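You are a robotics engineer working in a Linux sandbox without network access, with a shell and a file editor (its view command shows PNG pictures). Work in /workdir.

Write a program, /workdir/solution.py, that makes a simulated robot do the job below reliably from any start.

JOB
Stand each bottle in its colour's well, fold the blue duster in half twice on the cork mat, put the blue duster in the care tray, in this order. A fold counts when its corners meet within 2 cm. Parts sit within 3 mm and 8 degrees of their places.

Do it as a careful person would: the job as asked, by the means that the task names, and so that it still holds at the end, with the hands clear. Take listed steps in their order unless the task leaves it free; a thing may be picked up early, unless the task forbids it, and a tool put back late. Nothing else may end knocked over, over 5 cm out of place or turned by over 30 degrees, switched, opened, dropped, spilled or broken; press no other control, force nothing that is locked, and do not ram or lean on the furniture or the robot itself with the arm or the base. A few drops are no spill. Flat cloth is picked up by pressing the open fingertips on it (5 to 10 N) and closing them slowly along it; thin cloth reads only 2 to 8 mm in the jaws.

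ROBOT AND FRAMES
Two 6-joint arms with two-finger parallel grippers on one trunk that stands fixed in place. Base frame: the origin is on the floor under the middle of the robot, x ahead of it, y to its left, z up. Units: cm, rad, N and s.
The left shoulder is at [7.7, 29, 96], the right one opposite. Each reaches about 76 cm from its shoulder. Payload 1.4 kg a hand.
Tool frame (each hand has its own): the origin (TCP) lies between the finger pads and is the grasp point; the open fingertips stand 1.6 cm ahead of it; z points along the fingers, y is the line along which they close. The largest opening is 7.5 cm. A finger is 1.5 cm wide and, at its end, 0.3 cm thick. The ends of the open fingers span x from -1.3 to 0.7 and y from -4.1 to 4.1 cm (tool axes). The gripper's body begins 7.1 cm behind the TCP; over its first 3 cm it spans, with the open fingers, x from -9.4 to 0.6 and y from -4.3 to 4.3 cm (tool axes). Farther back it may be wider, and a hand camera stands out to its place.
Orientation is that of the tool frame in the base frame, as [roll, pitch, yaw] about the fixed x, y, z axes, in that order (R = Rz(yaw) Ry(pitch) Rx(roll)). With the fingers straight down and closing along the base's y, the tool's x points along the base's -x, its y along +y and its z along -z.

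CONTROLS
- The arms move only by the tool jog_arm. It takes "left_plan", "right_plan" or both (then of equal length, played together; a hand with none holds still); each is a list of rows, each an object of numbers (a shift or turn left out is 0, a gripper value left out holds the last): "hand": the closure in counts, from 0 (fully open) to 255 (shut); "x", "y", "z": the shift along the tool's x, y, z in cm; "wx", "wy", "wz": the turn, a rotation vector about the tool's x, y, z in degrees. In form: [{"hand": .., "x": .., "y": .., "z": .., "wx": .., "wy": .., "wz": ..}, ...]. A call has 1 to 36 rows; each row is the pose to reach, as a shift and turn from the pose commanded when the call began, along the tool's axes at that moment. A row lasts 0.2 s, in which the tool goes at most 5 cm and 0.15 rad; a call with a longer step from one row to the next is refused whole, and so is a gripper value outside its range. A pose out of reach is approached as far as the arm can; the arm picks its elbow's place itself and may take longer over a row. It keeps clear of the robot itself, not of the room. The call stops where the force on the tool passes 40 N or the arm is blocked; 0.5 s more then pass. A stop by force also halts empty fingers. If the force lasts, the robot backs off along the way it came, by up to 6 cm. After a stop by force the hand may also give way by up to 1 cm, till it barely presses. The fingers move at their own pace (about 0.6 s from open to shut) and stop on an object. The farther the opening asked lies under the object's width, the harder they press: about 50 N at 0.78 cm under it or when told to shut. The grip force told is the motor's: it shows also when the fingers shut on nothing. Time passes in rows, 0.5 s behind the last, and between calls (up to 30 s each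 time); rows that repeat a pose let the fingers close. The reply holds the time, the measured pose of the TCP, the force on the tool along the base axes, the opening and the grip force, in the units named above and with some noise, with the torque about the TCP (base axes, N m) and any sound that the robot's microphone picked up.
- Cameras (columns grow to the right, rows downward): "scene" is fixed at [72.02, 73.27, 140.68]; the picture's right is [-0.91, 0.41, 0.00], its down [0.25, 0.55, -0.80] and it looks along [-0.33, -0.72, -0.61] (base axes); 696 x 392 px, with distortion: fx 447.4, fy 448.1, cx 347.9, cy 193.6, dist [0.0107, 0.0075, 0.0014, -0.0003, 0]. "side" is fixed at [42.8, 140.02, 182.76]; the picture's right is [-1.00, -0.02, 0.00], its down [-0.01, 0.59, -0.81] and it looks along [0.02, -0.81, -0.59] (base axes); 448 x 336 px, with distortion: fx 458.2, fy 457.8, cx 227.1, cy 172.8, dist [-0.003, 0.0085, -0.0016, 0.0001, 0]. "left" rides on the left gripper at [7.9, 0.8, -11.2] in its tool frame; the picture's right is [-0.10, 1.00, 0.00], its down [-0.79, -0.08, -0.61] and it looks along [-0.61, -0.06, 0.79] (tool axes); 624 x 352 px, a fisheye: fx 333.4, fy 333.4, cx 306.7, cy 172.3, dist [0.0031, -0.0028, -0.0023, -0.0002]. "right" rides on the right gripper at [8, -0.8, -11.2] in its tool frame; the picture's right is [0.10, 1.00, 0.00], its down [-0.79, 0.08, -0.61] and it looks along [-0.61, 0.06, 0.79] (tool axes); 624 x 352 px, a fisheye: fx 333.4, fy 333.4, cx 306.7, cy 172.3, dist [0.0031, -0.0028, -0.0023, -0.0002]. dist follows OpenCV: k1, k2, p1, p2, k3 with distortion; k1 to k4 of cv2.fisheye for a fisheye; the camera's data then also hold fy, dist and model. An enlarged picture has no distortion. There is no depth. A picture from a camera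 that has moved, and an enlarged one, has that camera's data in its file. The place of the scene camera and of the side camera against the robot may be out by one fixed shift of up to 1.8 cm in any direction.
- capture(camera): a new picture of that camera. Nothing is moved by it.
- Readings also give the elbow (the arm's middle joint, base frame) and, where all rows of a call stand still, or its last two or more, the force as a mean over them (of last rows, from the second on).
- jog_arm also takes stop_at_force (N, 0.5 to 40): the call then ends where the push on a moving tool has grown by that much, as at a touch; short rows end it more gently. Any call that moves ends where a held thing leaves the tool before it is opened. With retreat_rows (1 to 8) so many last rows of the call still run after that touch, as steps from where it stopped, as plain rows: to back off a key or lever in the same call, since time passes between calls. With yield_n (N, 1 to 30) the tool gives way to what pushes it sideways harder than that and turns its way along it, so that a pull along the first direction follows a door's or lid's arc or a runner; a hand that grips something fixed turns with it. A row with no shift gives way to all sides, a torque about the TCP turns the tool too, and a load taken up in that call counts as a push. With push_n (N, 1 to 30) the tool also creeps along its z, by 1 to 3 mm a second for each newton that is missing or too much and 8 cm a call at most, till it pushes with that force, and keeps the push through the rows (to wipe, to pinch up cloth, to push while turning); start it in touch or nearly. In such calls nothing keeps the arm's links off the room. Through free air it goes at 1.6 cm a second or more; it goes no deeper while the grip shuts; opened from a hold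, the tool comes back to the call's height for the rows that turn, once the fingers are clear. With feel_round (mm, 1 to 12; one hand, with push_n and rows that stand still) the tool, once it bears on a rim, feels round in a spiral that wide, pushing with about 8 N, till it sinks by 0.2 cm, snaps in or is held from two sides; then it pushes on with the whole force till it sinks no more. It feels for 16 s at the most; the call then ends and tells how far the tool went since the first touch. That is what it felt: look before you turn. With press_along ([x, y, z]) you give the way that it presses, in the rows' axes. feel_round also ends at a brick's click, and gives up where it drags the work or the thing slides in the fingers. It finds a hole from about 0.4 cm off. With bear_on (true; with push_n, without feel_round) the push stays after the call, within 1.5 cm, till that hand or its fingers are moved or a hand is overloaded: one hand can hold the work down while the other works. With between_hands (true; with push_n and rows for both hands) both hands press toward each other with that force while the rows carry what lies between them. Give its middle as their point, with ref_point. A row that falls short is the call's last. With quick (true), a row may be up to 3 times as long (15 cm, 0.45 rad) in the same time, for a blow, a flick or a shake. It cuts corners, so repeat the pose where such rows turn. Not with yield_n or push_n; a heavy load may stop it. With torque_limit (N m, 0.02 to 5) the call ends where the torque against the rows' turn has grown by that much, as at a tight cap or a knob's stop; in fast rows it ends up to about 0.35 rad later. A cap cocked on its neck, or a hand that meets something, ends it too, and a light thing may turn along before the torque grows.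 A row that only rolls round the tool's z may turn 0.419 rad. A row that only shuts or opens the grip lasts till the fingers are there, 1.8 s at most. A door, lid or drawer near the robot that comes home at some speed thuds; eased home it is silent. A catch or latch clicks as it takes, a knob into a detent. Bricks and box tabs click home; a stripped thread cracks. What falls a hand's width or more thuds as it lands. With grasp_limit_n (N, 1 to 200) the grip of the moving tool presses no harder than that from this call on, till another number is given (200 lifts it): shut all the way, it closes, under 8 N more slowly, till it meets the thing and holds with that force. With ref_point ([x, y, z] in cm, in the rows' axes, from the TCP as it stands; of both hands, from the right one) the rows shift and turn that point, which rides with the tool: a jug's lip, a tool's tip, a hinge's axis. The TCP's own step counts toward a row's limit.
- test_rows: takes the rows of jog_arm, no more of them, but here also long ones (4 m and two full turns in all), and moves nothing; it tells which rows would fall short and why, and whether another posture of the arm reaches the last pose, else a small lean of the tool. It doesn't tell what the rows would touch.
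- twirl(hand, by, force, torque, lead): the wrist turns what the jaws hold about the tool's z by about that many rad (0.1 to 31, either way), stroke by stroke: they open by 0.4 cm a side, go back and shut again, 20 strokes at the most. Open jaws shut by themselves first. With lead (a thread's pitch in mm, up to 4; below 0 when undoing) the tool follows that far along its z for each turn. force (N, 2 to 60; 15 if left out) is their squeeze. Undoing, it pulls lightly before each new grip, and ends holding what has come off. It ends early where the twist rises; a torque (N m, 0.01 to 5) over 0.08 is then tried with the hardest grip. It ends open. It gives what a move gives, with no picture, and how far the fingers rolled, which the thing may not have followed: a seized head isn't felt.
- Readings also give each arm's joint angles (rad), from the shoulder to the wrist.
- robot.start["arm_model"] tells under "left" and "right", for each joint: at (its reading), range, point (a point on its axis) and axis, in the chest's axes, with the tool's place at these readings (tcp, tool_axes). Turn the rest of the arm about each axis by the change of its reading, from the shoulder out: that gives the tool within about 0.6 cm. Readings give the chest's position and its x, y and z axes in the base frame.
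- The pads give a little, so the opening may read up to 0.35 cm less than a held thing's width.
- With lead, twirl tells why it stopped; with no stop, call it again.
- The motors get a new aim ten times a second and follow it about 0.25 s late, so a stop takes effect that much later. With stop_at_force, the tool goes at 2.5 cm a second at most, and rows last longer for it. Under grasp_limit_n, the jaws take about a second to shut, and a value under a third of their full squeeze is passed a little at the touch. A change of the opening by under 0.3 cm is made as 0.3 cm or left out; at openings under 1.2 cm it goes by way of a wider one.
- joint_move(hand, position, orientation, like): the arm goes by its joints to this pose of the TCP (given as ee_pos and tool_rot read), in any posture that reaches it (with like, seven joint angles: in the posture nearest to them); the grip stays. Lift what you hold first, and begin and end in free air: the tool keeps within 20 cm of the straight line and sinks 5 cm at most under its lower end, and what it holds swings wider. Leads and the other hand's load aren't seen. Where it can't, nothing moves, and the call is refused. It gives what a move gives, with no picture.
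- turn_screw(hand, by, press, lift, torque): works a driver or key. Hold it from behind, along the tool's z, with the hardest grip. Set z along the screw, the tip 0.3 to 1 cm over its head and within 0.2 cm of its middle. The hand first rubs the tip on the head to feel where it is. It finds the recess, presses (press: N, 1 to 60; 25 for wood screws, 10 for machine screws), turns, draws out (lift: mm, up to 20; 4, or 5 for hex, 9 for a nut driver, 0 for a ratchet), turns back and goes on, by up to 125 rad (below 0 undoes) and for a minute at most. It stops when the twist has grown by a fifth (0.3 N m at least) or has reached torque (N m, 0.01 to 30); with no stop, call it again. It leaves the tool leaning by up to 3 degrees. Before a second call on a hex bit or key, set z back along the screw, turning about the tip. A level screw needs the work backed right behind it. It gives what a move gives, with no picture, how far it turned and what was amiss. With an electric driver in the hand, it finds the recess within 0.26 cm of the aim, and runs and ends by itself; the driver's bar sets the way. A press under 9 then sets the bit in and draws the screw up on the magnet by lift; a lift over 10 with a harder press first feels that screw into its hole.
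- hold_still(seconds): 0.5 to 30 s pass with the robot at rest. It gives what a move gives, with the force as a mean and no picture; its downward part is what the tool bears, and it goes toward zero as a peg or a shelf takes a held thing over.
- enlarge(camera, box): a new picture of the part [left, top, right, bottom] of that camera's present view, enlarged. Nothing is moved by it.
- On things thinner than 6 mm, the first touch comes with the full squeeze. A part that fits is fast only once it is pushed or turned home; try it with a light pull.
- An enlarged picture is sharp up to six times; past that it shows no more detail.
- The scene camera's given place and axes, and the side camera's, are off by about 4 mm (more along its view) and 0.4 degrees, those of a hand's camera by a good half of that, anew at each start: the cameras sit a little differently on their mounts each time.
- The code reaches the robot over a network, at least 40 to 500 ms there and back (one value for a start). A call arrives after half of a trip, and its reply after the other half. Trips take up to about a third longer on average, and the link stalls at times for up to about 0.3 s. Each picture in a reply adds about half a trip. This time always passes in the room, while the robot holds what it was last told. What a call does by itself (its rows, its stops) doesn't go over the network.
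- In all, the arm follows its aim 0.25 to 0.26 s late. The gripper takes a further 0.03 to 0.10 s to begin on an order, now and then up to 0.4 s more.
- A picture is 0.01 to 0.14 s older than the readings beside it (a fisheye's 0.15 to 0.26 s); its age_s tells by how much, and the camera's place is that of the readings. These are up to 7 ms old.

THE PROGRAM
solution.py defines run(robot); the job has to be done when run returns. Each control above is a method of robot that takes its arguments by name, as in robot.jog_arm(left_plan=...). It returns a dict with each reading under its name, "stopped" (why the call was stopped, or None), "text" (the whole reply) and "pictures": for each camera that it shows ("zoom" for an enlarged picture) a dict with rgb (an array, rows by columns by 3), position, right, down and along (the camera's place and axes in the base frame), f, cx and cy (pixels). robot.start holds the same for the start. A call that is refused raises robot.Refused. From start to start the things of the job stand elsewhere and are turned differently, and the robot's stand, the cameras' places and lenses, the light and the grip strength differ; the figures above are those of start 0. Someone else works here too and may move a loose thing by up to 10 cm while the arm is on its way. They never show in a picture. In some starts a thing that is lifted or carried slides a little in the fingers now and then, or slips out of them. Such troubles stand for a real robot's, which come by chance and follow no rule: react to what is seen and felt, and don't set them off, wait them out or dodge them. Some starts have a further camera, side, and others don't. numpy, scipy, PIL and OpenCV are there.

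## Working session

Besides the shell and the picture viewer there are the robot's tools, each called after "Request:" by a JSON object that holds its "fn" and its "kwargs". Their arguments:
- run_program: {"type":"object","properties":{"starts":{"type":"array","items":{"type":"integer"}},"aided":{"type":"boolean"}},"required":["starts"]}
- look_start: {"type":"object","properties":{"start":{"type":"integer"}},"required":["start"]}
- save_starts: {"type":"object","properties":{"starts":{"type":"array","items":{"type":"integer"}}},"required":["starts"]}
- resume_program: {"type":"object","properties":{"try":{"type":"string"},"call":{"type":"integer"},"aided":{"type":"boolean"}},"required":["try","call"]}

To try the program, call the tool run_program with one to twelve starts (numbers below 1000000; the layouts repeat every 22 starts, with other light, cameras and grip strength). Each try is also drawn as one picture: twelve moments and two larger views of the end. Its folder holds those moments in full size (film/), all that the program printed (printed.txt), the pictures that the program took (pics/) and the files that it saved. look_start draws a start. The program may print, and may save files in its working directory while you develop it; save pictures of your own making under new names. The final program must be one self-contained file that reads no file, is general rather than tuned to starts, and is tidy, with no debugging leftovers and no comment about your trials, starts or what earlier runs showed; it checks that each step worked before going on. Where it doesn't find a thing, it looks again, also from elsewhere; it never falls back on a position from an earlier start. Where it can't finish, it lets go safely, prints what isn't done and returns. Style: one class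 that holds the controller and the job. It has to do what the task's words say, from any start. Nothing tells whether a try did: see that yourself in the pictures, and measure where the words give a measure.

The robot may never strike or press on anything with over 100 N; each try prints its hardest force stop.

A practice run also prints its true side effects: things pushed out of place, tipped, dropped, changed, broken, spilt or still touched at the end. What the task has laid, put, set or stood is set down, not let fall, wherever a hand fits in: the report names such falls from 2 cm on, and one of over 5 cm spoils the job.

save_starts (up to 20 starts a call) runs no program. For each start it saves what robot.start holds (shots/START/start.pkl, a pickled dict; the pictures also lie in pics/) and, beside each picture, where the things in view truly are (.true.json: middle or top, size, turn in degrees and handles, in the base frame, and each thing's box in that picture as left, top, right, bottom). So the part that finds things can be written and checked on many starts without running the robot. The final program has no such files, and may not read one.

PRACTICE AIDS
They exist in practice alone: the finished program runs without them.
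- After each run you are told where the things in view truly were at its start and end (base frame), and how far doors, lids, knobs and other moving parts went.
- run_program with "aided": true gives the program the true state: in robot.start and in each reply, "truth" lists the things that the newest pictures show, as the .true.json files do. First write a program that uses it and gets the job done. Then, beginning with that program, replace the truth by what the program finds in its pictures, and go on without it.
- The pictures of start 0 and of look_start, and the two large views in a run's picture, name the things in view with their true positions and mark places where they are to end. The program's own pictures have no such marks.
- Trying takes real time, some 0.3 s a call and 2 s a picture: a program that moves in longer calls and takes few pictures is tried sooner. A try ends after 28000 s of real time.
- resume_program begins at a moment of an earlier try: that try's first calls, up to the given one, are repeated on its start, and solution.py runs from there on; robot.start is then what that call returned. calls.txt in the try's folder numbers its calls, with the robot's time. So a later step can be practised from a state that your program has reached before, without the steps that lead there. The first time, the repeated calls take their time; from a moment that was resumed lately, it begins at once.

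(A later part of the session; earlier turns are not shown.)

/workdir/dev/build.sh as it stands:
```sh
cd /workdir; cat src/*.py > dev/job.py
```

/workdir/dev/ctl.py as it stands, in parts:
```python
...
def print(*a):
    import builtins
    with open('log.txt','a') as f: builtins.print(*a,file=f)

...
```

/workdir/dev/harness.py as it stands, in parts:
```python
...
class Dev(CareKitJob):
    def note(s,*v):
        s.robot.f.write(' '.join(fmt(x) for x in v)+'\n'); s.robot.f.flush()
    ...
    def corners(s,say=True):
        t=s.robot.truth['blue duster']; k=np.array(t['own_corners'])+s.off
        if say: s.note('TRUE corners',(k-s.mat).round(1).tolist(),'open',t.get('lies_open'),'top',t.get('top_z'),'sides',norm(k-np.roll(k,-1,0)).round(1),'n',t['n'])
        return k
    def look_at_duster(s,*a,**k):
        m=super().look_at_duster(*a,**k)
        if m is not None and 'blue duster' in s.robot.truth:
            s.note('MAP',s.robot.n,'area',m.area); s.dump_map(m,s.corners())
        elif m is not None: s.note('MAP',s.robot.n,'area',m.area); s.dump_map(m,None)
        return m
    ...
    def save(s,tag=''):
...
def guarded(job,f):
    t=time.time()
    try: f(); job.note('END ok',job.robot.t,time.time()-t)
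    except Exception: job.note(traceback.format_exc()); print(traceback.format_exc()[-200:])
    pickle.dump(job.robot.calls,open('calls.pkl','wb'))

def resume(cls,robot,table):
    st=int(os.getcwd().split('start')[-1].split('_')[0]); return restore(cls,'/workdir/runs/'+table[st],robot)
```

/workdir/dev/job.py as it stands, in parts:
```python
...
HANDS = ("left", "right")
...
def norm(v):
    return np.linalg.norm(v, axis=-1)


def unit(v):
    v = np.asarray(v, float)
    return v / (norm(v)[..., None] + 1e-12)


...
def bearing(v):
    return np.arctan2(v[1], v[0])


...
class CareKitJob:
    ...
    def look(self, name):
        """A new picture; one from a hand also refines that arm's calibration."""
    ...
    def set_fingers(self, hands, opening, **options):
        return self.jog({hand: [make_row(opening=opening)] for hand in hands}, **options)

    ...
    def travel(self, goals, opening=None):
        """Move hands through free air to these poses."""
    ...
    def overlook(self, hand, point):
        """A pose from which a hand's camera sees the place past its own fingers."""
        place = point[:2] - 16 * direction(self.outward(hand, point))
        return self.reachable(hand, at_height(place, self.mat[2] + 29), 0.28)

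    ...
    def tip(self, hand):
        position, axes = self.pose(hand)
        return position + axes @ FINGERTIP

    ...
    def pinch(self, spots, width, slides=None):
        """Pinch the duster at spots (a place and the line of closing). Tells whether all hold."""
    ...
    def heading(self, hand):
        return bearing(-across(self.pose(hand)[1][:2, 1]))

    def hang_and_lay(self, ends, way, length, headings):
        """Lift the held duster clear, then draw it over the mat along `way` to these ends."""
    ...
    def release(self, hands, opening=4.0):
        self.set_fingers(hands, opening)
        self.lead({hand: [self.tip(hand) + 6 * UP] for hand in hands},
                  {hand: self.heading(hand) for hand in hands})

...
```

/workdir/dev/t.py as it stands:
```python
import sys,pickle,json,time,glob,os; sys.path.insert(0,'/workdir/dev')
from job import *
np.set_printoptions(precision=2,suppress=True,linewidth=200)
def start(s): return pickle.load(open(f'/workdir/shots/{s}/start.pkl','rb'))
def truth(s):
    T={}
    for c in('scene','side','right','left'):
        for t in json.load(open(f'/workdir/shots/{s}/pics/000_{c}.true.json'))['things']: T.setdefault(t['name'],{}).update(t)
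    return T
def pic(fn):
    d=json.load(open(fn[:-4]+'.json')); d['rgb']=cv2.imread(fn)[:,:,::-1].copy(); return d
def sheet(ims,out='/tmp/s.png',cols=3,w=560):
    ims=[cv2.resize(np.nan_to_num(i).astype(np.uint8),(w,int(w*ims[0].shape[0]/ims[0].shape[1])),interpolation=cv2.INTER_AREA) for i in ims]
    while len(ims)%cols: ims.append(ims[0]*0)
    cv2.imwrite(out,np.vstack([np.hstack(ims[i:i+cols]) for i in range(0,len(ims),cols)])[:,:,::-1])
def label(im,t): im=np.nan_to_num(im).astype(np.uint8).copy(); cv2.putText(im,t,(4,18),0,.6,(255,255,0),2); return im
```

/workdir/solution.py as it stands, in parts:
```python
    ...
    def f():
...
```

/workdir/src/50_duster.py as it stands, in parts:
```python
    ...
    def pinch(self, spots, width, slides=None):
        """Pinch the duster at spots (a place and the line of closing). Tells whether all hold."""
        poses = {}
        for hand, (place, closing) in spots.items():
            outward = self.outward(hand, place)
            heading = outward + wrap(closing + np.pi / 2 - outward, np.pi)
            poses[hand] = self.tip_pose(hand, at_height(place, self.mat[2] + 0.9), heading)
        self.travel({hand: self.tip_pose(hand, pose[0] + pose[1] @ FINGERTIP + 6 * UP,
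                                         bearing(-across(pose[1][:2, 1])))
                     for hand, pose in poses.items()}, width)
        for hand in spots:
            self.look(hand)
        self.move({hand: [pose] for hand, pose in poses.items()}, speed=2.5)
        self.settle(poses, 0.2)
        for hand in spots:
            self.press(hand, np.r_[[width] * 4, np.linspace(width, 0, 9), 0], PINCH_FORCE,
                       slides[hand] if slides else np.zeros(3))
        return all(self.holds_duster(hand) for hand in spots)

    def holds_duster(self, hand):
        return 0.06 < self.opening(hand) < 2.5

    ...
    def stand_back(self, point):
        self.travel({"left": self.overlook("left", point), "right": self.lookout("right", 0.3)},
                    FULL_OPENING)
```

```bash
cd /workdir && cut -c1-200 runs/012_start2/log.txt | grep -v enlarge | head -14; cut -c1-200 runs/013_start5/log.txt | grep -v enlarge; cd dev; python3 - <<'E'
from t import *
fs=[f for r in('012_start2','013_start5') for f in sorted(glob.glob(f'/workdir/runs/{r}/pics/*.png')) if 'left' in f or 'right' in f]
print([f[-14:] for f in fs])
sheet([label(pic(f)['rgb'],f[14:17]+f[-14:]) for f in fs if not '000_' in f],cols=4,w=400)
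E
```

```text
  #64 t73.7 jog_arm n=8  l [37.16, 25.33, 103.27] F[-0.4, -0.2, 0.2] w7.5 | r [27.55, -23.8, 96.93] F[-0.2, 0.0, -0.7] w7.5
  #67 capture left
MAP 67 area 152.64
TRUE corners ((2.80, 2.00, 0.10), (-2.60, 9.90, 0.10), (4.00, 3.90, 2.10), (-7.90, -10.60, 0.10)) open 0.22 top 79.80 sides [ 9.6  9.1 18.9 16.5] n 67
  #68 t78.0 jog_arm n=12  l [46.14, 13.1, 83.06] F[-2.2, 0.1, 0.3] w3.5
  #69 capture left
  #70 t79.9 jog_arm n=3  l [45.98, 13.45, 76.98] F[0.6, -0.6, 0.5] w3.5
  #71 t80.7 jog_arm n=1  l [45.77, 13.61, 76.69] F[0.2, -0.7, 0.6] w3.5
  #72 t84.9 jog_arm n=14 {'push_n': 6, 'grasp_limit_n': 200} l [46.83, 13.06, 76.34] F[-0.7, 0.3, 6.4] w0.0
pinch False
TRUE corners ((2.80, 2.00, 0.10), (-2.60, 9.90, 0.10), (4.10, 3.20, 1.90), (-8.20, -10.40, 0.10)) open 0.22 top 79.80 sides [ 9.6  9.6 18.4 16.6] n 72
  #73 t89.2 jog_arm n=18  l [44.48, 2.58, 110.34] F[-0.8, 1.9, -1.7] w0.0
hung
  #74 t90.8 hold_still n=0 {'seconds': 1.0} l [44.43, 2.52, 110.37] F[0.0, 0.1, -1.8] w0.0 | r [27.57, -23.76, 96.98] F[0.6, -0.2, -0.4] w7.5
  #77 t84.0 jog_arm n=12  l [38.77, 14.76, 102.37] F[1.4, -0.5, 1.1] w7.49 | r [27.4, -24.68, 97.05] F[0.8, 0.2, 0.7] w7.49
  #80 capture left
MAP 80 area 139.76
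TRUE corners ((9.20, 1.80, 0.10), (1.80, 10.20, 0.80), (8.80, 4.80, 3.70), (2.30, -11.80, 0.30)) open 0.20 top 79.50 sides [11.2  9.3 18.1 15.3] n 80
  #81 t87.7 jog_arm n=8  l [55.65, 15.94, 82.39] F[-2.0, 0.6, 0.3] w3.5
  #82 capture left
  #83 t89.7 jog_arm n=3  l [55.64, 16.0, 76.48] F[-2.2, 0.7, 0.5] w3.5
  #84 t90.5 jog_arm n=1  l [55.54, 15.98, 76.31] F[-1.4, -0.2, 1.2] w3.5
  #85 t94.7 jog_arm n=14 {'push_n': 6, 'grasp_limit_n': 200} l [55.76, 15.88, 75.91] F[-1.1, 0.4, 6.5] w0.0
pinch False
TRUE corners ((9.30, 1.80, 0.10), (2.90, 10.40, 0.10), (8.70, 5.00, 3.10), (2.30, -11.80, 0.30)) open 0.20 top 79.00 sides [10.7  8.5 18.2 15.3] n 85
  #86 t98.7 jog_arm n=16  l [45.81, -9.85, 110.47] F[-0.4, 1.0, -0.6] w0.0
hung
  #87 t100.2 hold_still n=0 {'seconds': 1.0} l [45.87, -9.84, 110.35] F[-0.7, 0.6, 0.5] w0.0 | r [27.36, -24.66, 97.03] F[0.4, 0.4, 0.6] w7.49
  #88 t104.4 jog_arm n=18  l [44.97, 26.45, 76.39] F[-0.3, 0.2, 0.7] w0.0
MAP 90 area 164.24
TRUE corners ((9.30, 1.80, 0.10), (1.80, 9.90, 0.40), (8.60, 5.00, 3.10), (2.30, -11.80, 0.30)) open 0.20 top 79.00 sides [11.   8.8 18.2 15.3] n 90
  #91 t106.2 jog_arm n=4  r [32.55, -12.06, 103.21] F[1.7, 0.7, -0.3] w7.49
  #94 capture right
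MAP 94 area 141.16
TRUE corners ((9.30, 1.80, 0.10), (1.80, 9.90, 0.40), (8.60, 5.00, 3.10), (2.30, -11.80, 0.30)) open 0.20 top 79.00 sides [11.   8.8 18.2 15.3] n 94
  #95 t110.1 jog_arm n=8  r [54.13, -2.21, 82.72] F[-2.4, -1.6, 0.4] w3.53
  #96 capture right
  #97 t112.3 jog_arm n=3  r [54.79, -1.7, 77.01] F[-0.9, 0.3, 0.8] w3.53
  #98 t113.1 jog_arm n=1  r [54.26, -2.0, 76.38] F[0.2, 0.6, 0.6] w3.53
  #99 t114.0 jog_arm n=1  r [54.02, -2.23, 76.35] F[-3.1, -1.4, 0.2] w3.53
  #100 t114.8 jog_arm n=1  r [54.28, -1.86, 77.12] F[1.9, 2.0, -0.5] w3.53
  #101 t115.7 jog_arm n=1  r [54.34, -2.04, 76.89] F[-3.0, -1.0, 0.9] w3.53
  #102 t120.1 jog_arm n=14 {'push_n': 6, 'grasp_limit_n': 200} r [54.8, -2.04, 76.17] F[-3.3, -1.2, 6.0] w0.19
pinch True
TRUE corners ((9.30, 1.80, 0.10), (1.80, 9.90, 0.50), (8.50, 4.80, 2.90), (2.70, -12.10, 0.30)) open 0.20 top 78.90 sides [11.   8.8 18.1 15.4] n 102
  #103 t124.7 jog_arm n=20  l [30.3, 23.19, 98.04] F[1.4, -0.4, 0.5] w0.0 | r [30.75, -8.21, 97.31] F[1.5, -0.2, 0.6] w0.19
hung
  #104 t126.3 hold_still n=0 {'seconds': 1.0} l [30.3, 23.17, 98.03] F[-0.4, 0.0, 0.6] w0.0 | r [30.76, -8.22, 97.3] F[0.8, -0.1, 0.7] w0.19
  #105 t129.4 jog_arm n=12  l [53.71, 22.74, 77.22] F[-2.7, -0.3, 0.6] w0.0 | r [52.38, -7.68, 77.08] F[-2.2, -0.3, -0.7] w0.19
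MAP 107 area 200.72
TRUE corners ((-8.50, -17.40, 0.10), (-10.50, -5.40, 0.10), (-9.60, -19.40, 0.20), (-0.20, -11.60, 3.20)) open 0.24 top 79.10 sides [12.2 14.  12.6 10.6] n 107
  #108 t130.7 jog_arm n=1  l [53.31, 22.72, 76.62] F[0.0, -0.2, 0.9] w3.99 | r [52.47, -7.8, 76.77] F[-1.9, -0.8, 0.9] w3.99
  #109 t131.7 jog_arm n=2  l [53.62, 22.81, 82.91] F[1.6, 0.3, 0.3] w3.99 | r [52.72, -7.7, 82.6] F[-1.2, -0.7, 0.1] w3.99
  #110 t134.0 jog_arm n=8  l [39.28, 14.56, 102.45] F[-0.1, -0.1, -0.1] w7.49 | r [27.38, -24.59, 97.15] F[1.0, 0.5, 0.3] w7.49
  #113 capture left
MAP 113 area 213.84
TRUE corners ((-8.40, -17.40, 0.10), (-10.50, -5.40, 0.10), (-9.30, -19.40, 0.10), (-0.80, -10.80, 3.30)) open 0.25 top 78.30 sides [12.2 14.1 12.5 10.6] n 113
CHECKPOINT 113 
END ok 134.00 230.70
['s/081_left.png', 's/083_left.png', '/099_right.png', '/102_right.png', 's/119_left.png', 's/096_left.png', 's/098_left.png', '/113_right.png', '/116_right.png', 's/135_left.png']
```

View /tmp/s.png

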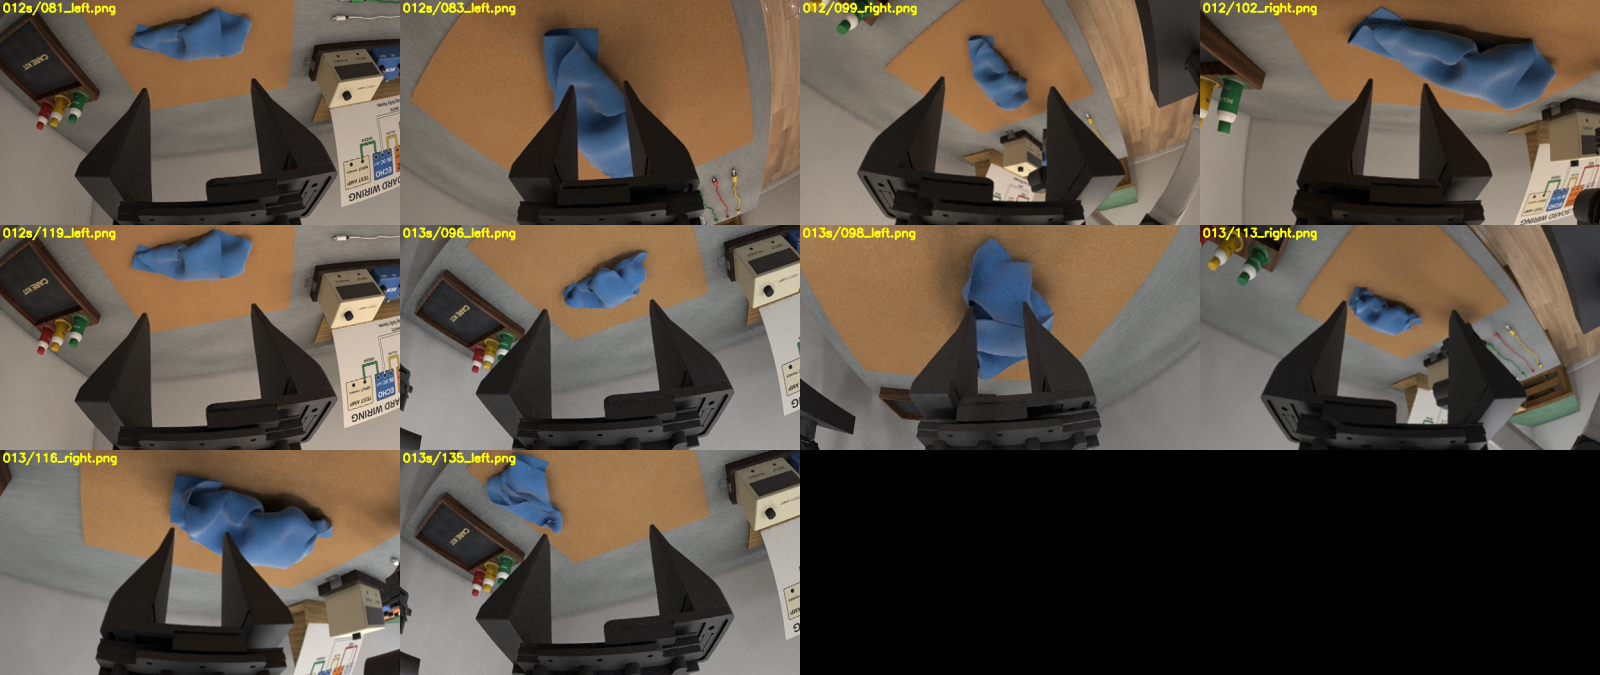

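```bash
cd /workdir && cat > solution.py <<'E'
import sys; sys.path.insert(0,'/workdir/dev')
from harness import *
CK={0:'011_start0/ck64.pkl',2:'011_start2/ck63.pkl',5:'011_start5/ck76.pkl',11:'011_start11/ck70.pkl'}
class X(Dev):
    def press(s,hand,openings,force,slide=(0,0,0)):
        t=s.tip(hand); s.note('tip',t-s.mat)
        box=t+np.array([[-6,-6,0],[6,6,0],[-6,6,0],[6,-6,5]])
        super().press(hand,openings[:4],force); s.note('tip',s.tip(hand)-s.mat); s.look(hand)
        super().press(hand,openings[3:9],force); s.note('tip',s.tip(hand)-s.mat); s.look(hand)
        super().press(hand,openings[8:],force); s.note('tip',s.tip(hand)-s.mat); s.look(hand)
def run(robot):
    j=resume(X,robot,CK)
    def f():
        M=j.mat; L=26
        k=j.corners(False); mid=k.mean(0)[:2]
        c=k[3]; u=unit(mid-c[:2])
        for inside,w,cl in((3,4,0),(4,5,0)):
            ok=j.pinch({'left':(c[:2]+inside*u,bearing(u)+cl)},w); j.note('pinch',ok)
            if ok: break
            j.release(['left'])
        j.corners()
        x=M[0]-8
        j.hang_and_lay({'left':np.array([x,M[1]+19])},np.array([0,1.]),35,{'left':j.heading('left')})
        j.travel({'right':j.overlook('right',np.array([x,M[1]-10]))},7.5)
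        m=j.look_at_duster(('right',)); j.save()
    guarded(j,f)
E
```

```text
(no output)
```

Request:
{"fn": "resume_program", "kwargs": {"try": "011_start2", "call": 63, "aided": true}}

```text
start 2: the program ran to its end; ended at 98 s after 17 calls; force stops 0; side effects: none; picture: runs/014_start2/film.png
truly, at the start (base frame, cm): polish bottle middle [38.9, -4.5, 79.4], turned -165.0 degrees; fret oil bottle middle [68.2, -3.2, 79.4], turned 66.0 degrees; cleaner bottle middle [50.7, -3.7, 79.4], turned -107.0 degrees; blue duster middle [51.1, 23.3, 76.3], its own corners [[55.8, 24.5, 74.4], [50.4, 32.4, 74.4], [57.0, 26.4, 76.4], [45.1, 11.9, 74.4]], 22% lying open; cork mat top [53.0, 22.5, 74.3], turned -90.0 degrees; care tray top [44.0, -20.0, 74.6], turned -90.0 degrees; care tray middle [47.0, -20.0, 75.5], turned -90.0 degrees; red plug middle [42.0, 54.2, 74.6], turned 90.0 degrees; yellow plug middle [37.2, 55.2, 74.6], turned 90.0 degrees
truly, at the end (base frame, cm): polish bottle middle [58.6, -12.6, 80.0], turned 176.0 degrees; fret oil bottle middle [58.4, -20.1, 80.0], turned 53.0 degrees; cleaner bottle middle [58.6, -27.5, 80.0], turned -134.0 degrees; blue duster middle [46.2, 8.7, 76.7], its own corners [[52.2, -0.6, 74.1], [42.8, 13.8, 74.6], [52.4, 8.1, 74.7], [42.0, 4.6, 79.6]], 21% lying open; cork mat top [53.0, 22.5, 74.3], turned -90.0 degrees; care tray top [44.0, -20.0, 74.6], turned -90.0 degrees; red plug middle [42.0, 54.2, 74.6], turned 90.0 degrees; white plug middle [51.6, 55.0, 74.6], turned 90.0 degrees; yellow plug middle [37.2, 55.2, 74.6], turned 90.0 degrees; green plug middle [46.8, 57.6, 74.6], turned 90.0 degrees; care tray middle [47.0, -20.0, 75.5], turned -90.0 degrees
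```

```bash
cd /workdir; cut -c1-200 runs/014_start2/log.txt | grep -v -E "enlarge|capture"; cat > dev/ps.py <<'E'
from t import *
# ps.py run pattern cols [crop l,t,r,b] [first last]
fs=[f for r in sys.argv[1].split(',') for f in sorted(glob.glob(f'/workdir/runs/{r}*/pics/*.png')) if any(p in os.path.basename(f) for p in sys.argv[2].split(',')) and not os.path.basename(f).startswith('000')]
cols=int(sys.argv[3]); c=[int(a) for a in sys.argv[4].split(',')] if len(sys.argv)>4 and sys.argv[4]!='-' else [0,0,9999,9999]
if len(sys.argv)>5: fs=fs[int(sys.argv[5]):int(sys.argv[6])]
sheet([label(np.clip(pic(f)['rgb'][c[1]:c[3],c[0]:c[2]]*1.3,0,255),os.path.basename(f)[:-4]) for f in fs],cols=cols,w=min(696,1600//cols))
E
cd dev; python3 ps.py 014 left,right,zoom 4 130,0,500,300
```

```text
  #64 t73.6 jog_arm n=8  l [46.63, 14.47, 82.87] F[-1.1, 0.3, 0.7] w4.01
  #66 t75.7 jog_arm n=3  l [46.82, 14.23, 76.77] F[-1.0, 0.1, 1.2] w4.01
  #67 t76.5 jog_arm n=1  l [46.66, 14.19, 76.66] F[0.4, 1.0, 0.0] w4.01
tip [-6.29 -8.    0.9 ]
  #68 t77.9 jog_arm n=4 {'push_n': 6, 'grasp_limit_n': 200} l [46.64, 14.16, 76.22] F[-0.5, 0.3, 3.0] w4.01
tip [-6.31 -8.02  0.46]
  #70 t81.2 jog_arm n=6 {'push_n': 6, 'grasp_limit_n': 200} l [46.92, 14.35, 76.03] F[-0.7, 1.7, 6.2] w1.94
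tip [-5.95 -7.73  0.28]
  #72 t83.9 jog_arm n=6 {'push_n': 6, 'grasp_limit_n': 200} l [46.98, 14.5, 76.36] F[-0.3, -0.9, 0.5] w0.61 STOP stopped in row 4 (left hand): the held thing left the tool; the commanded pose is now t
tip [-5.91 -7.56  0.66]
pinch True
TRUE corners ((2.80, 2.00, 0.10), (-2.60, 9.90, 0.10), (4.30, 1.40, 1.50), (-7.20, -11.30, 0.40)) open 0.21 top 79.70 sides [ 9.6 11.  17.2 16.6] n 73
  #74 t88.2 jog_arm n=14  l [44.25, 4.29, 113.61] F[2.2, -0.5, 1.7] w0.53
hung
  #75 t89.8 hold_still n=0 {'seconds': 1.0} l [44.27, 4.29, 113.59] F[0.6, -0.3, -0.2] w0.53 | r [51.84, -19.77, 86.02] F[-0.7, -0.2, -1.4] w5.51
  #76 t94.0 jog_arm n=18  l [44.82, 41.65, 76.63] F[0.0, -0.6, -0.1] w0.53
  #77 t97.1 jog_arm n=12  r [34.16, 0.8, 103.52] F[-1.1, -1.1, -1.1] w7.5
MAP 80 area 152.44
TRUE corners ((-0.80, -23.10, -0.20), (-10.20, -8.70, 0.30), (-0.60, -14.40, 0.40), (-11.00, -17.90, 5.30)) open 0.21 top 80.20 sides [17.2 11.2 12.  12.7] n 80
CHECKPOINT 80 
END ok 97.10 109.97
```

View /tmp/s.png

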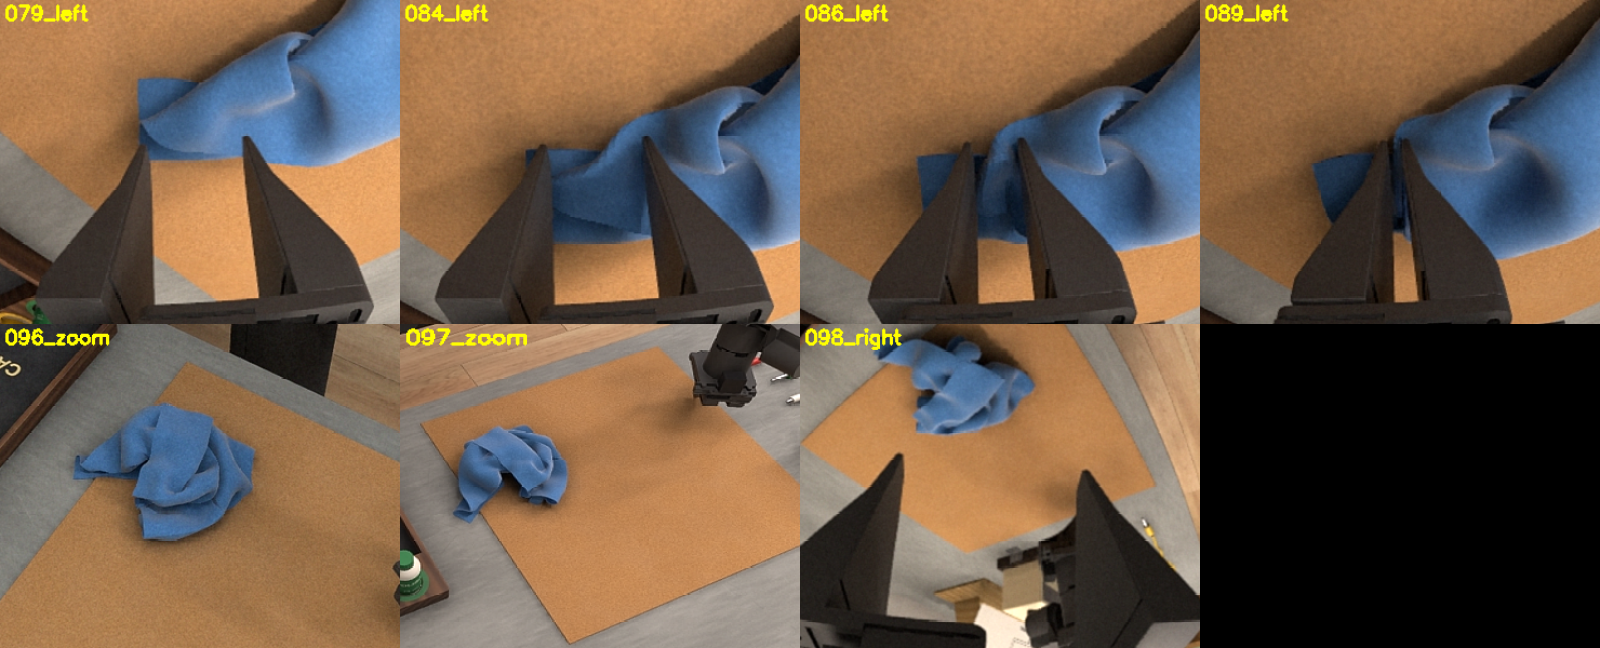

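```bash
cd /workdir && python3 - <<'E'
s=open('/workdir/src/50_duster.py').read()
s=s.replace("np.r_[[width] * 4, np.linspace(width, 0, 9), 0]","np.r_[[width] * 7, np.linspace(width, 0, 10), 0]")
s=s.replace("        return all(self.holds_duster(hand) for hand in spots)","        self.set_fingers(spots, 0)\n        return all(self.holds_duster(hand) for hand in spots)")
open('/workdir/src/50_duster.py','w').write(s)
E
sh dev/build.sh
cat > solution.py <<'E'
import sys; sys.path.insert(0,'/workdir/dev')
from harness import *
CK={0:'011_start0/ck64.pkl',2:'011_start2/ck63.pkl',5:'011_start5/ck76.pkl',11:'011_start11/ck70.pkl'}
def run(robot):
    j=resume(Dev,robot,CK)
    def f():
        M=j.mat; L=26
        k=j.corners(False); mid=k.mean(0)[:2]
        c=k[3]; u=unit(mid-c[:2])
        for inside,w,cl in((2.7,4,0),(4,5,0)):
            ok=j.pinch({'left':(c[:2]+inside*u,bearing(u)+cl)},w); j.note('pinch',ok)
            if ok: break
            j.release(['left'])
        j.corners()
        x=M[0]-8
        j.hang_and_lay({'left':np.array([x,M[1]+17])},np.array([0,1.]),35,{'left':j.heading('left')})
        j.travel({'right':j.overlook('right',np.array([x,M[1]-10]))},7.5)
        m=j.look_at_duster(('right',)); j.save(); k=j.corners(False)
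        t=j.tip('left'); c=k[np.argmax(norm(k-t))]; u=unit(t[:2]-c[:2])
        ok=j.pinch({'right':(c[:2]+3*u,bearing(u))},4); j.note('pinch',ok); j.look('right'); j.corners()
        if not ok: return
        d=norm(j.tip('left')-j.tip('right'))
        j.hang_and_lay({'left':M[:2]+[0,d/2],'right':M[:2]+[0,-d/2]},np.array([1.,0]),20,{'left':0,'right':0})
        j.look_at_duster(())
        j.release(HANDS); j.stand_back(M); m=j.look_at_duster(); j.save()
    guarded(j,f)
E
```

```text
(no output)
```

Request:
{"fn": "resume_program", "kwargs": {"try": "011_start2", "call": 63, "aided": true}}

```text
start 2: the program ran to its end; ended at 134 s after 32 calls; force stops 0; side effects: none; picture: runs/015_start2/film.png
truly, at the start (base frame, cm): polish bottle middle [38.9, -4.5, 79.4], turned -165.0 degrees; fret oil bottle middle [68.2, -3.2, 79.4], turned 66.0 degrees; cleaner bottle middle [50.7, -3.7, 79.4], turned -107.0 degrees; blue duster middle [51.1, 23.3, 76.3], its own corners [[55.8, 24.5, 74.4], [50.4, 32.4, 74.4], [57.0, 26.4, 76.4], [45.1, 11.9, 74.4]], 22% lying open; cork mat top [53.0, 22.5, 74.3], turned -90.0 degrees; care tray top [44.0, -20.0, 74.6], turned -90.0 degrees; care tray middle [47.0, -20.0, 75.5], turned -90.0 degrees; red plug middle [42.0, 54.2, 74.6], turned 90.0 degrees; yellow plug middle [37.2, 55.2, 74.6], turned 90.0 degrees
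truly, at the end (base frame, cm): polish bottle middle [58.6, -12.6, 80.0], turned 176.0 degrees; fret oil bottle middle [58.4, -20.1, 80.0], turned 53.0 degrees; cleaner bottle middle [58.6, -27.5, 80.0], turned -134.0 degrees; blue duster middle [47.3, 26.5, 75.0], its own corners [[53.2, 8.1, 74.4], [33.5, 21.1, 74.4], [49.4, 32.6, 74.4], [49.6, 29.6, 75.1]], 64% lying open; cork mat top [53.0, 22.5, 74.3], turned -90.0 degrees; care tray top [44.0, -20.0, 74.6], turned -90.0 degrees; care tray middle [47.0, -20.0, 75.5], turned -90.0 degrees; red plug middle [42.0, 54.2, 74.6], turned 90.0 degrees; yellow plug middle [37.2, 55.2, 74.6], turned 90.0 degrees; white plug middle [51.6, 55.0, 74.6], turned 90.0 degrees; green plug middle [46.8, 57.6, 74.6], turned 90.0 degrees
```

```bash
cd /workdir; cut -c1-200 runs/015_start2/log.txt | grep -v -E "enlarge|capture"; cd dev; python3 ps.py 015 left,right,zoom 4
```

```text
  #64 t73.6 jog_arm n=8  l [46.54, 14.26, 82.86] F[-1.7, 0.5, 0.7] w4.01
  #66 t75.6 jog_arm n=3  l [46.56, 13.91, 76.81] F[-0.7, 0.0, 1.3] w4.01
  #67 t76.5 jog_arm n=1  l [46.43, 13.91, 76.59] F[-0.3, -0.4, 2.1] w4.01
  #68 t86.3 jog_arm n=18 {'push_n': 6, 'grasp_limit_n': 200} l [46.82, 14.25, 75.99] F[-0.5, 1.8, 6.7] w0.29
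  #69 t87.0 jog_arm n=1  l [46.82, 14.25, 75.99] F[-1.2, 1.6, 6.4] w0.29
pinch True
TRUE corners ((2.80, 2.00, 0.10), (-2.60, 9.90, 0.10), (4.00, 2.50, 1.60), (-7.30, -11.00, 0.10)) open 0.22 top 79.70 sides [ 9.6 10.  17.7 16.5] n 69
  #70 t90.5 jog_arm n=14  l [44.11, 2.54, 112.06] F[2.2, -0.2, 1.6] w0.29
hung
  #71 t92.0 hold_still n=0 {'seconds': 1.0} l [44.11, 2.54, 112.02] F[-0.1, -0.8, -0.4] w0.29 | r [51.8, -19.75, 86.01] F[0.4, -0.4, -0.6] w5.51
  #72 t96.2 jog_arm n=18  l [45.32, 38.95, 76.64] F[-2.6, -1.1, 0.5] w0.29
  #73 t99.2 jog_arm n=12  r [34.08, 0.74, 103.94] F[-0.2, -0.3, 0.0] w7.5
MAP 76 area 219.64
TRUE corners ((-2.00, -10.20, 1.20), (-10.30, -10.00, 0.70), (0.20, 2.70, 3.20), (-7.20, 6.40, 2.20)) open 0.30 top 78.90 sides [ 8.3 16.7  8.3 17.4] n 76
CHECKPOINT 76 
  #77 t103.1 jog_arm n=8  r [48.98, 15.8, 83.55] F[2.0, 3.2, -1.0] w4.05
  #79 t105.3 jog_arm n=3  r [49.1, 16.18, 77.94] F[0.8, -0.4, 0.1] w4.05
  #80 t106.5 jog_arm n=1  r [49.12, 15.88, 77.39] F[0.4, 0.1, 0.9] w3.95
  #81 t107.3 jog_arm n=1  r [48.97, 15.78, 77.49] F[0.7, 1.0, -0.2] w3.95
  #82 t118.1 jog_arm n=18 {'push_n': 6, 'grasp_limit_n': 200} r [50.25, 17.22, 77.05] F[-1.7, -2.5, 7.3] w0.47
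  #83 t118.9 jog_arm n=1  r [50.25, 17.22, 77.05] F[-2.2, -1.7, 7.3] w0.47
pinch True
TRUE corners ((-1.20, -6.10, 0.00), (-10.80, -10.00, 0.80), (0.40, 2.80, 3.10), (-6.60, 6.40, 2.40)) open 0.33 top 78.00 sides [10.4 17.2  7.9 13.8] n 84
  #85 t123.5 jog_arm n=14  l [30.07, 33.91, 98.14] F[0.1, -0.5, 0.1] w0.29 | r [29.64, 11.63, 97.09] F[0.0, 0.1, -1.5] w0.44
hung
  #86 t125.1 hold_still n=0 {'seconds': 1.0} l [30.07, 33.94, 98.14] F[0.1, -0.9, -0.5] w0.29 | r [29.64, 11.63, 97.09] F[0.6, 0.5, 0.0] w0.44
  #87 t128.1 jog_arm n=12  l [53.25, 34.58, 77.04] F[-2.9, -0.6, 0.5] w0.29 | r [51.42, 11.58, 78.13] F[-2.5, -1.7, 0.3] w0.44
MAP 89 area 475.32
TRUE corners ((-0.30, -11.80, 1.00), (-19.50, -1.40, 0.10), (-3.70, 9.80, 0.10), (-3.40, 7.20, 0.90)) open 0.61 top 78.10 sides [21.9 19.4  2.7 19.3] n 89
  #90 t129.5 jog_arm n=1  l [53.38, 34.64, 77.02] F[-0.6, 0.3, -0.8] w3.97 | r [51.47, 11.25, 78.1] F[-0.1, -0.6, -0.4] w4.03
  #91 t130.6 jog_arm n=2  l [53.15, 34.66, 82.63] F[-2.1, -0.7, -0.2] w3.97 | r [51.41, 11.13, 83.51] F[2.1, 2.0, -0.9] w4.03
  #92 t133.6 jog_arm n=12  l [37.43, 24.98, 103.24] F[0.9, 1.5, 0.5] w7.49 | r [28.12, -23.75, 97.24] F[0.9, -0.3, 0.2] w7.5
MAP 95 area 551.72
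TRUE corners ((0.20, -14.40, 0.10), (-19.50, -1.40, 0.10), (-3.60, 10.10, 0.10), (-3.40, 7.10, 0.80)) open 0.64 top 77.70 sides [23.6 19.6  3.1 21.8] n 95
CHECKPOINT 95 
END ok 133.60 412.47
```

View /tmp/s.png

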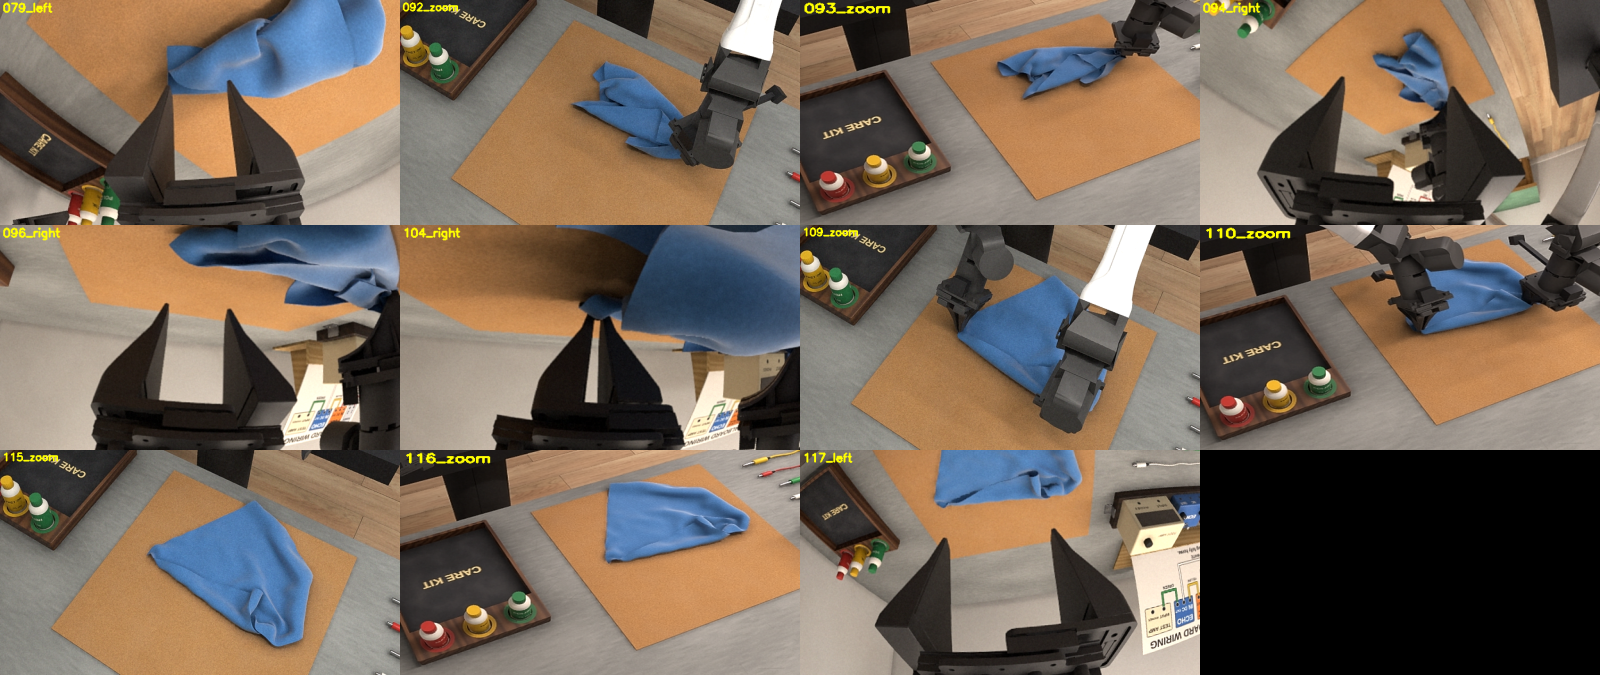

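```bash
cd /workdir/dev; python3 maps.py 015 3 0,1
```

```text
(no output)
```

View /tmp/s.png

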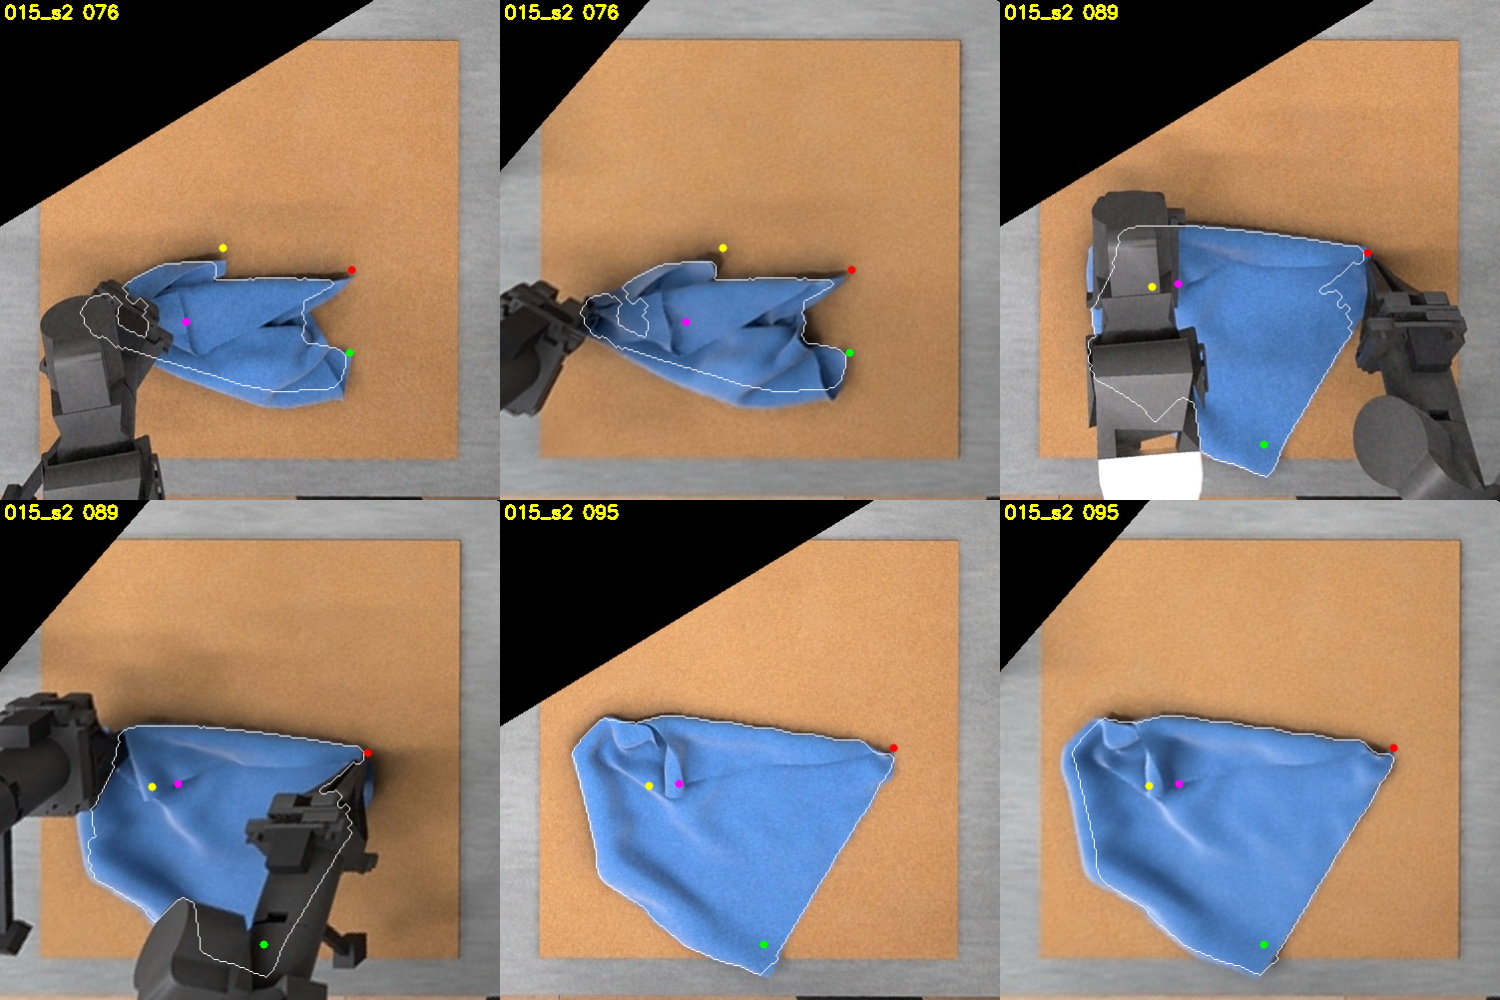

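```bash
cd /workdir/runs; for r in 012_start2 013_start5 014_start2 015_start2; do stat -c '%w %y %n' $r/log.txt $r/film.png | cut -c12-19,48-55,72-; done; nproc; uptime
```

```text
10:46:3510:48:43 012_start2/log.txt
10:48:5900:00:00 012_start2/film.png
10:52:2210:56:13 013_start5/log.txt
10:56:3000:00:00 013_start5/film.png
10:57:3010:59:20 014_start2/log.txt
10:59:3400:00:00 014_start2/film.png
11:00:2511:07:18 015_start2/log.txt
11:07:3100:00:00 015_start2/film.png
2
 11:09:11 up  1:40,  0 users,  load average: 0.17, 0.11, 0.03
```

```bash
cd /workdir/runs; for r in 011_start* 005_start*; do echo $r $(stat -c '%w' $r/log.txt | cut -c12-19) $(stat -c '%y' $r/log.txt | cut -c12-19) $(stat -c '%y' $r/film.png | cut -c12-19); done
```

```text
011_start0 10:35:42 10:38:46 00:00:00
011_start11 10:35:41 10:38:43 00:00:00
011_start2 10:35:39 10:38:13 00:00:00
011_start5 10:35:35 10:38:33 00:00:00
005_start0 09:49:14 09:50:44 00:00:00
005_start2 09:49:12 09:50:11 00:00:00
005_start3 09:49:13 09:50:33 00:00:00
005_start6 09:49:10 09:50:14 00:00:00
```

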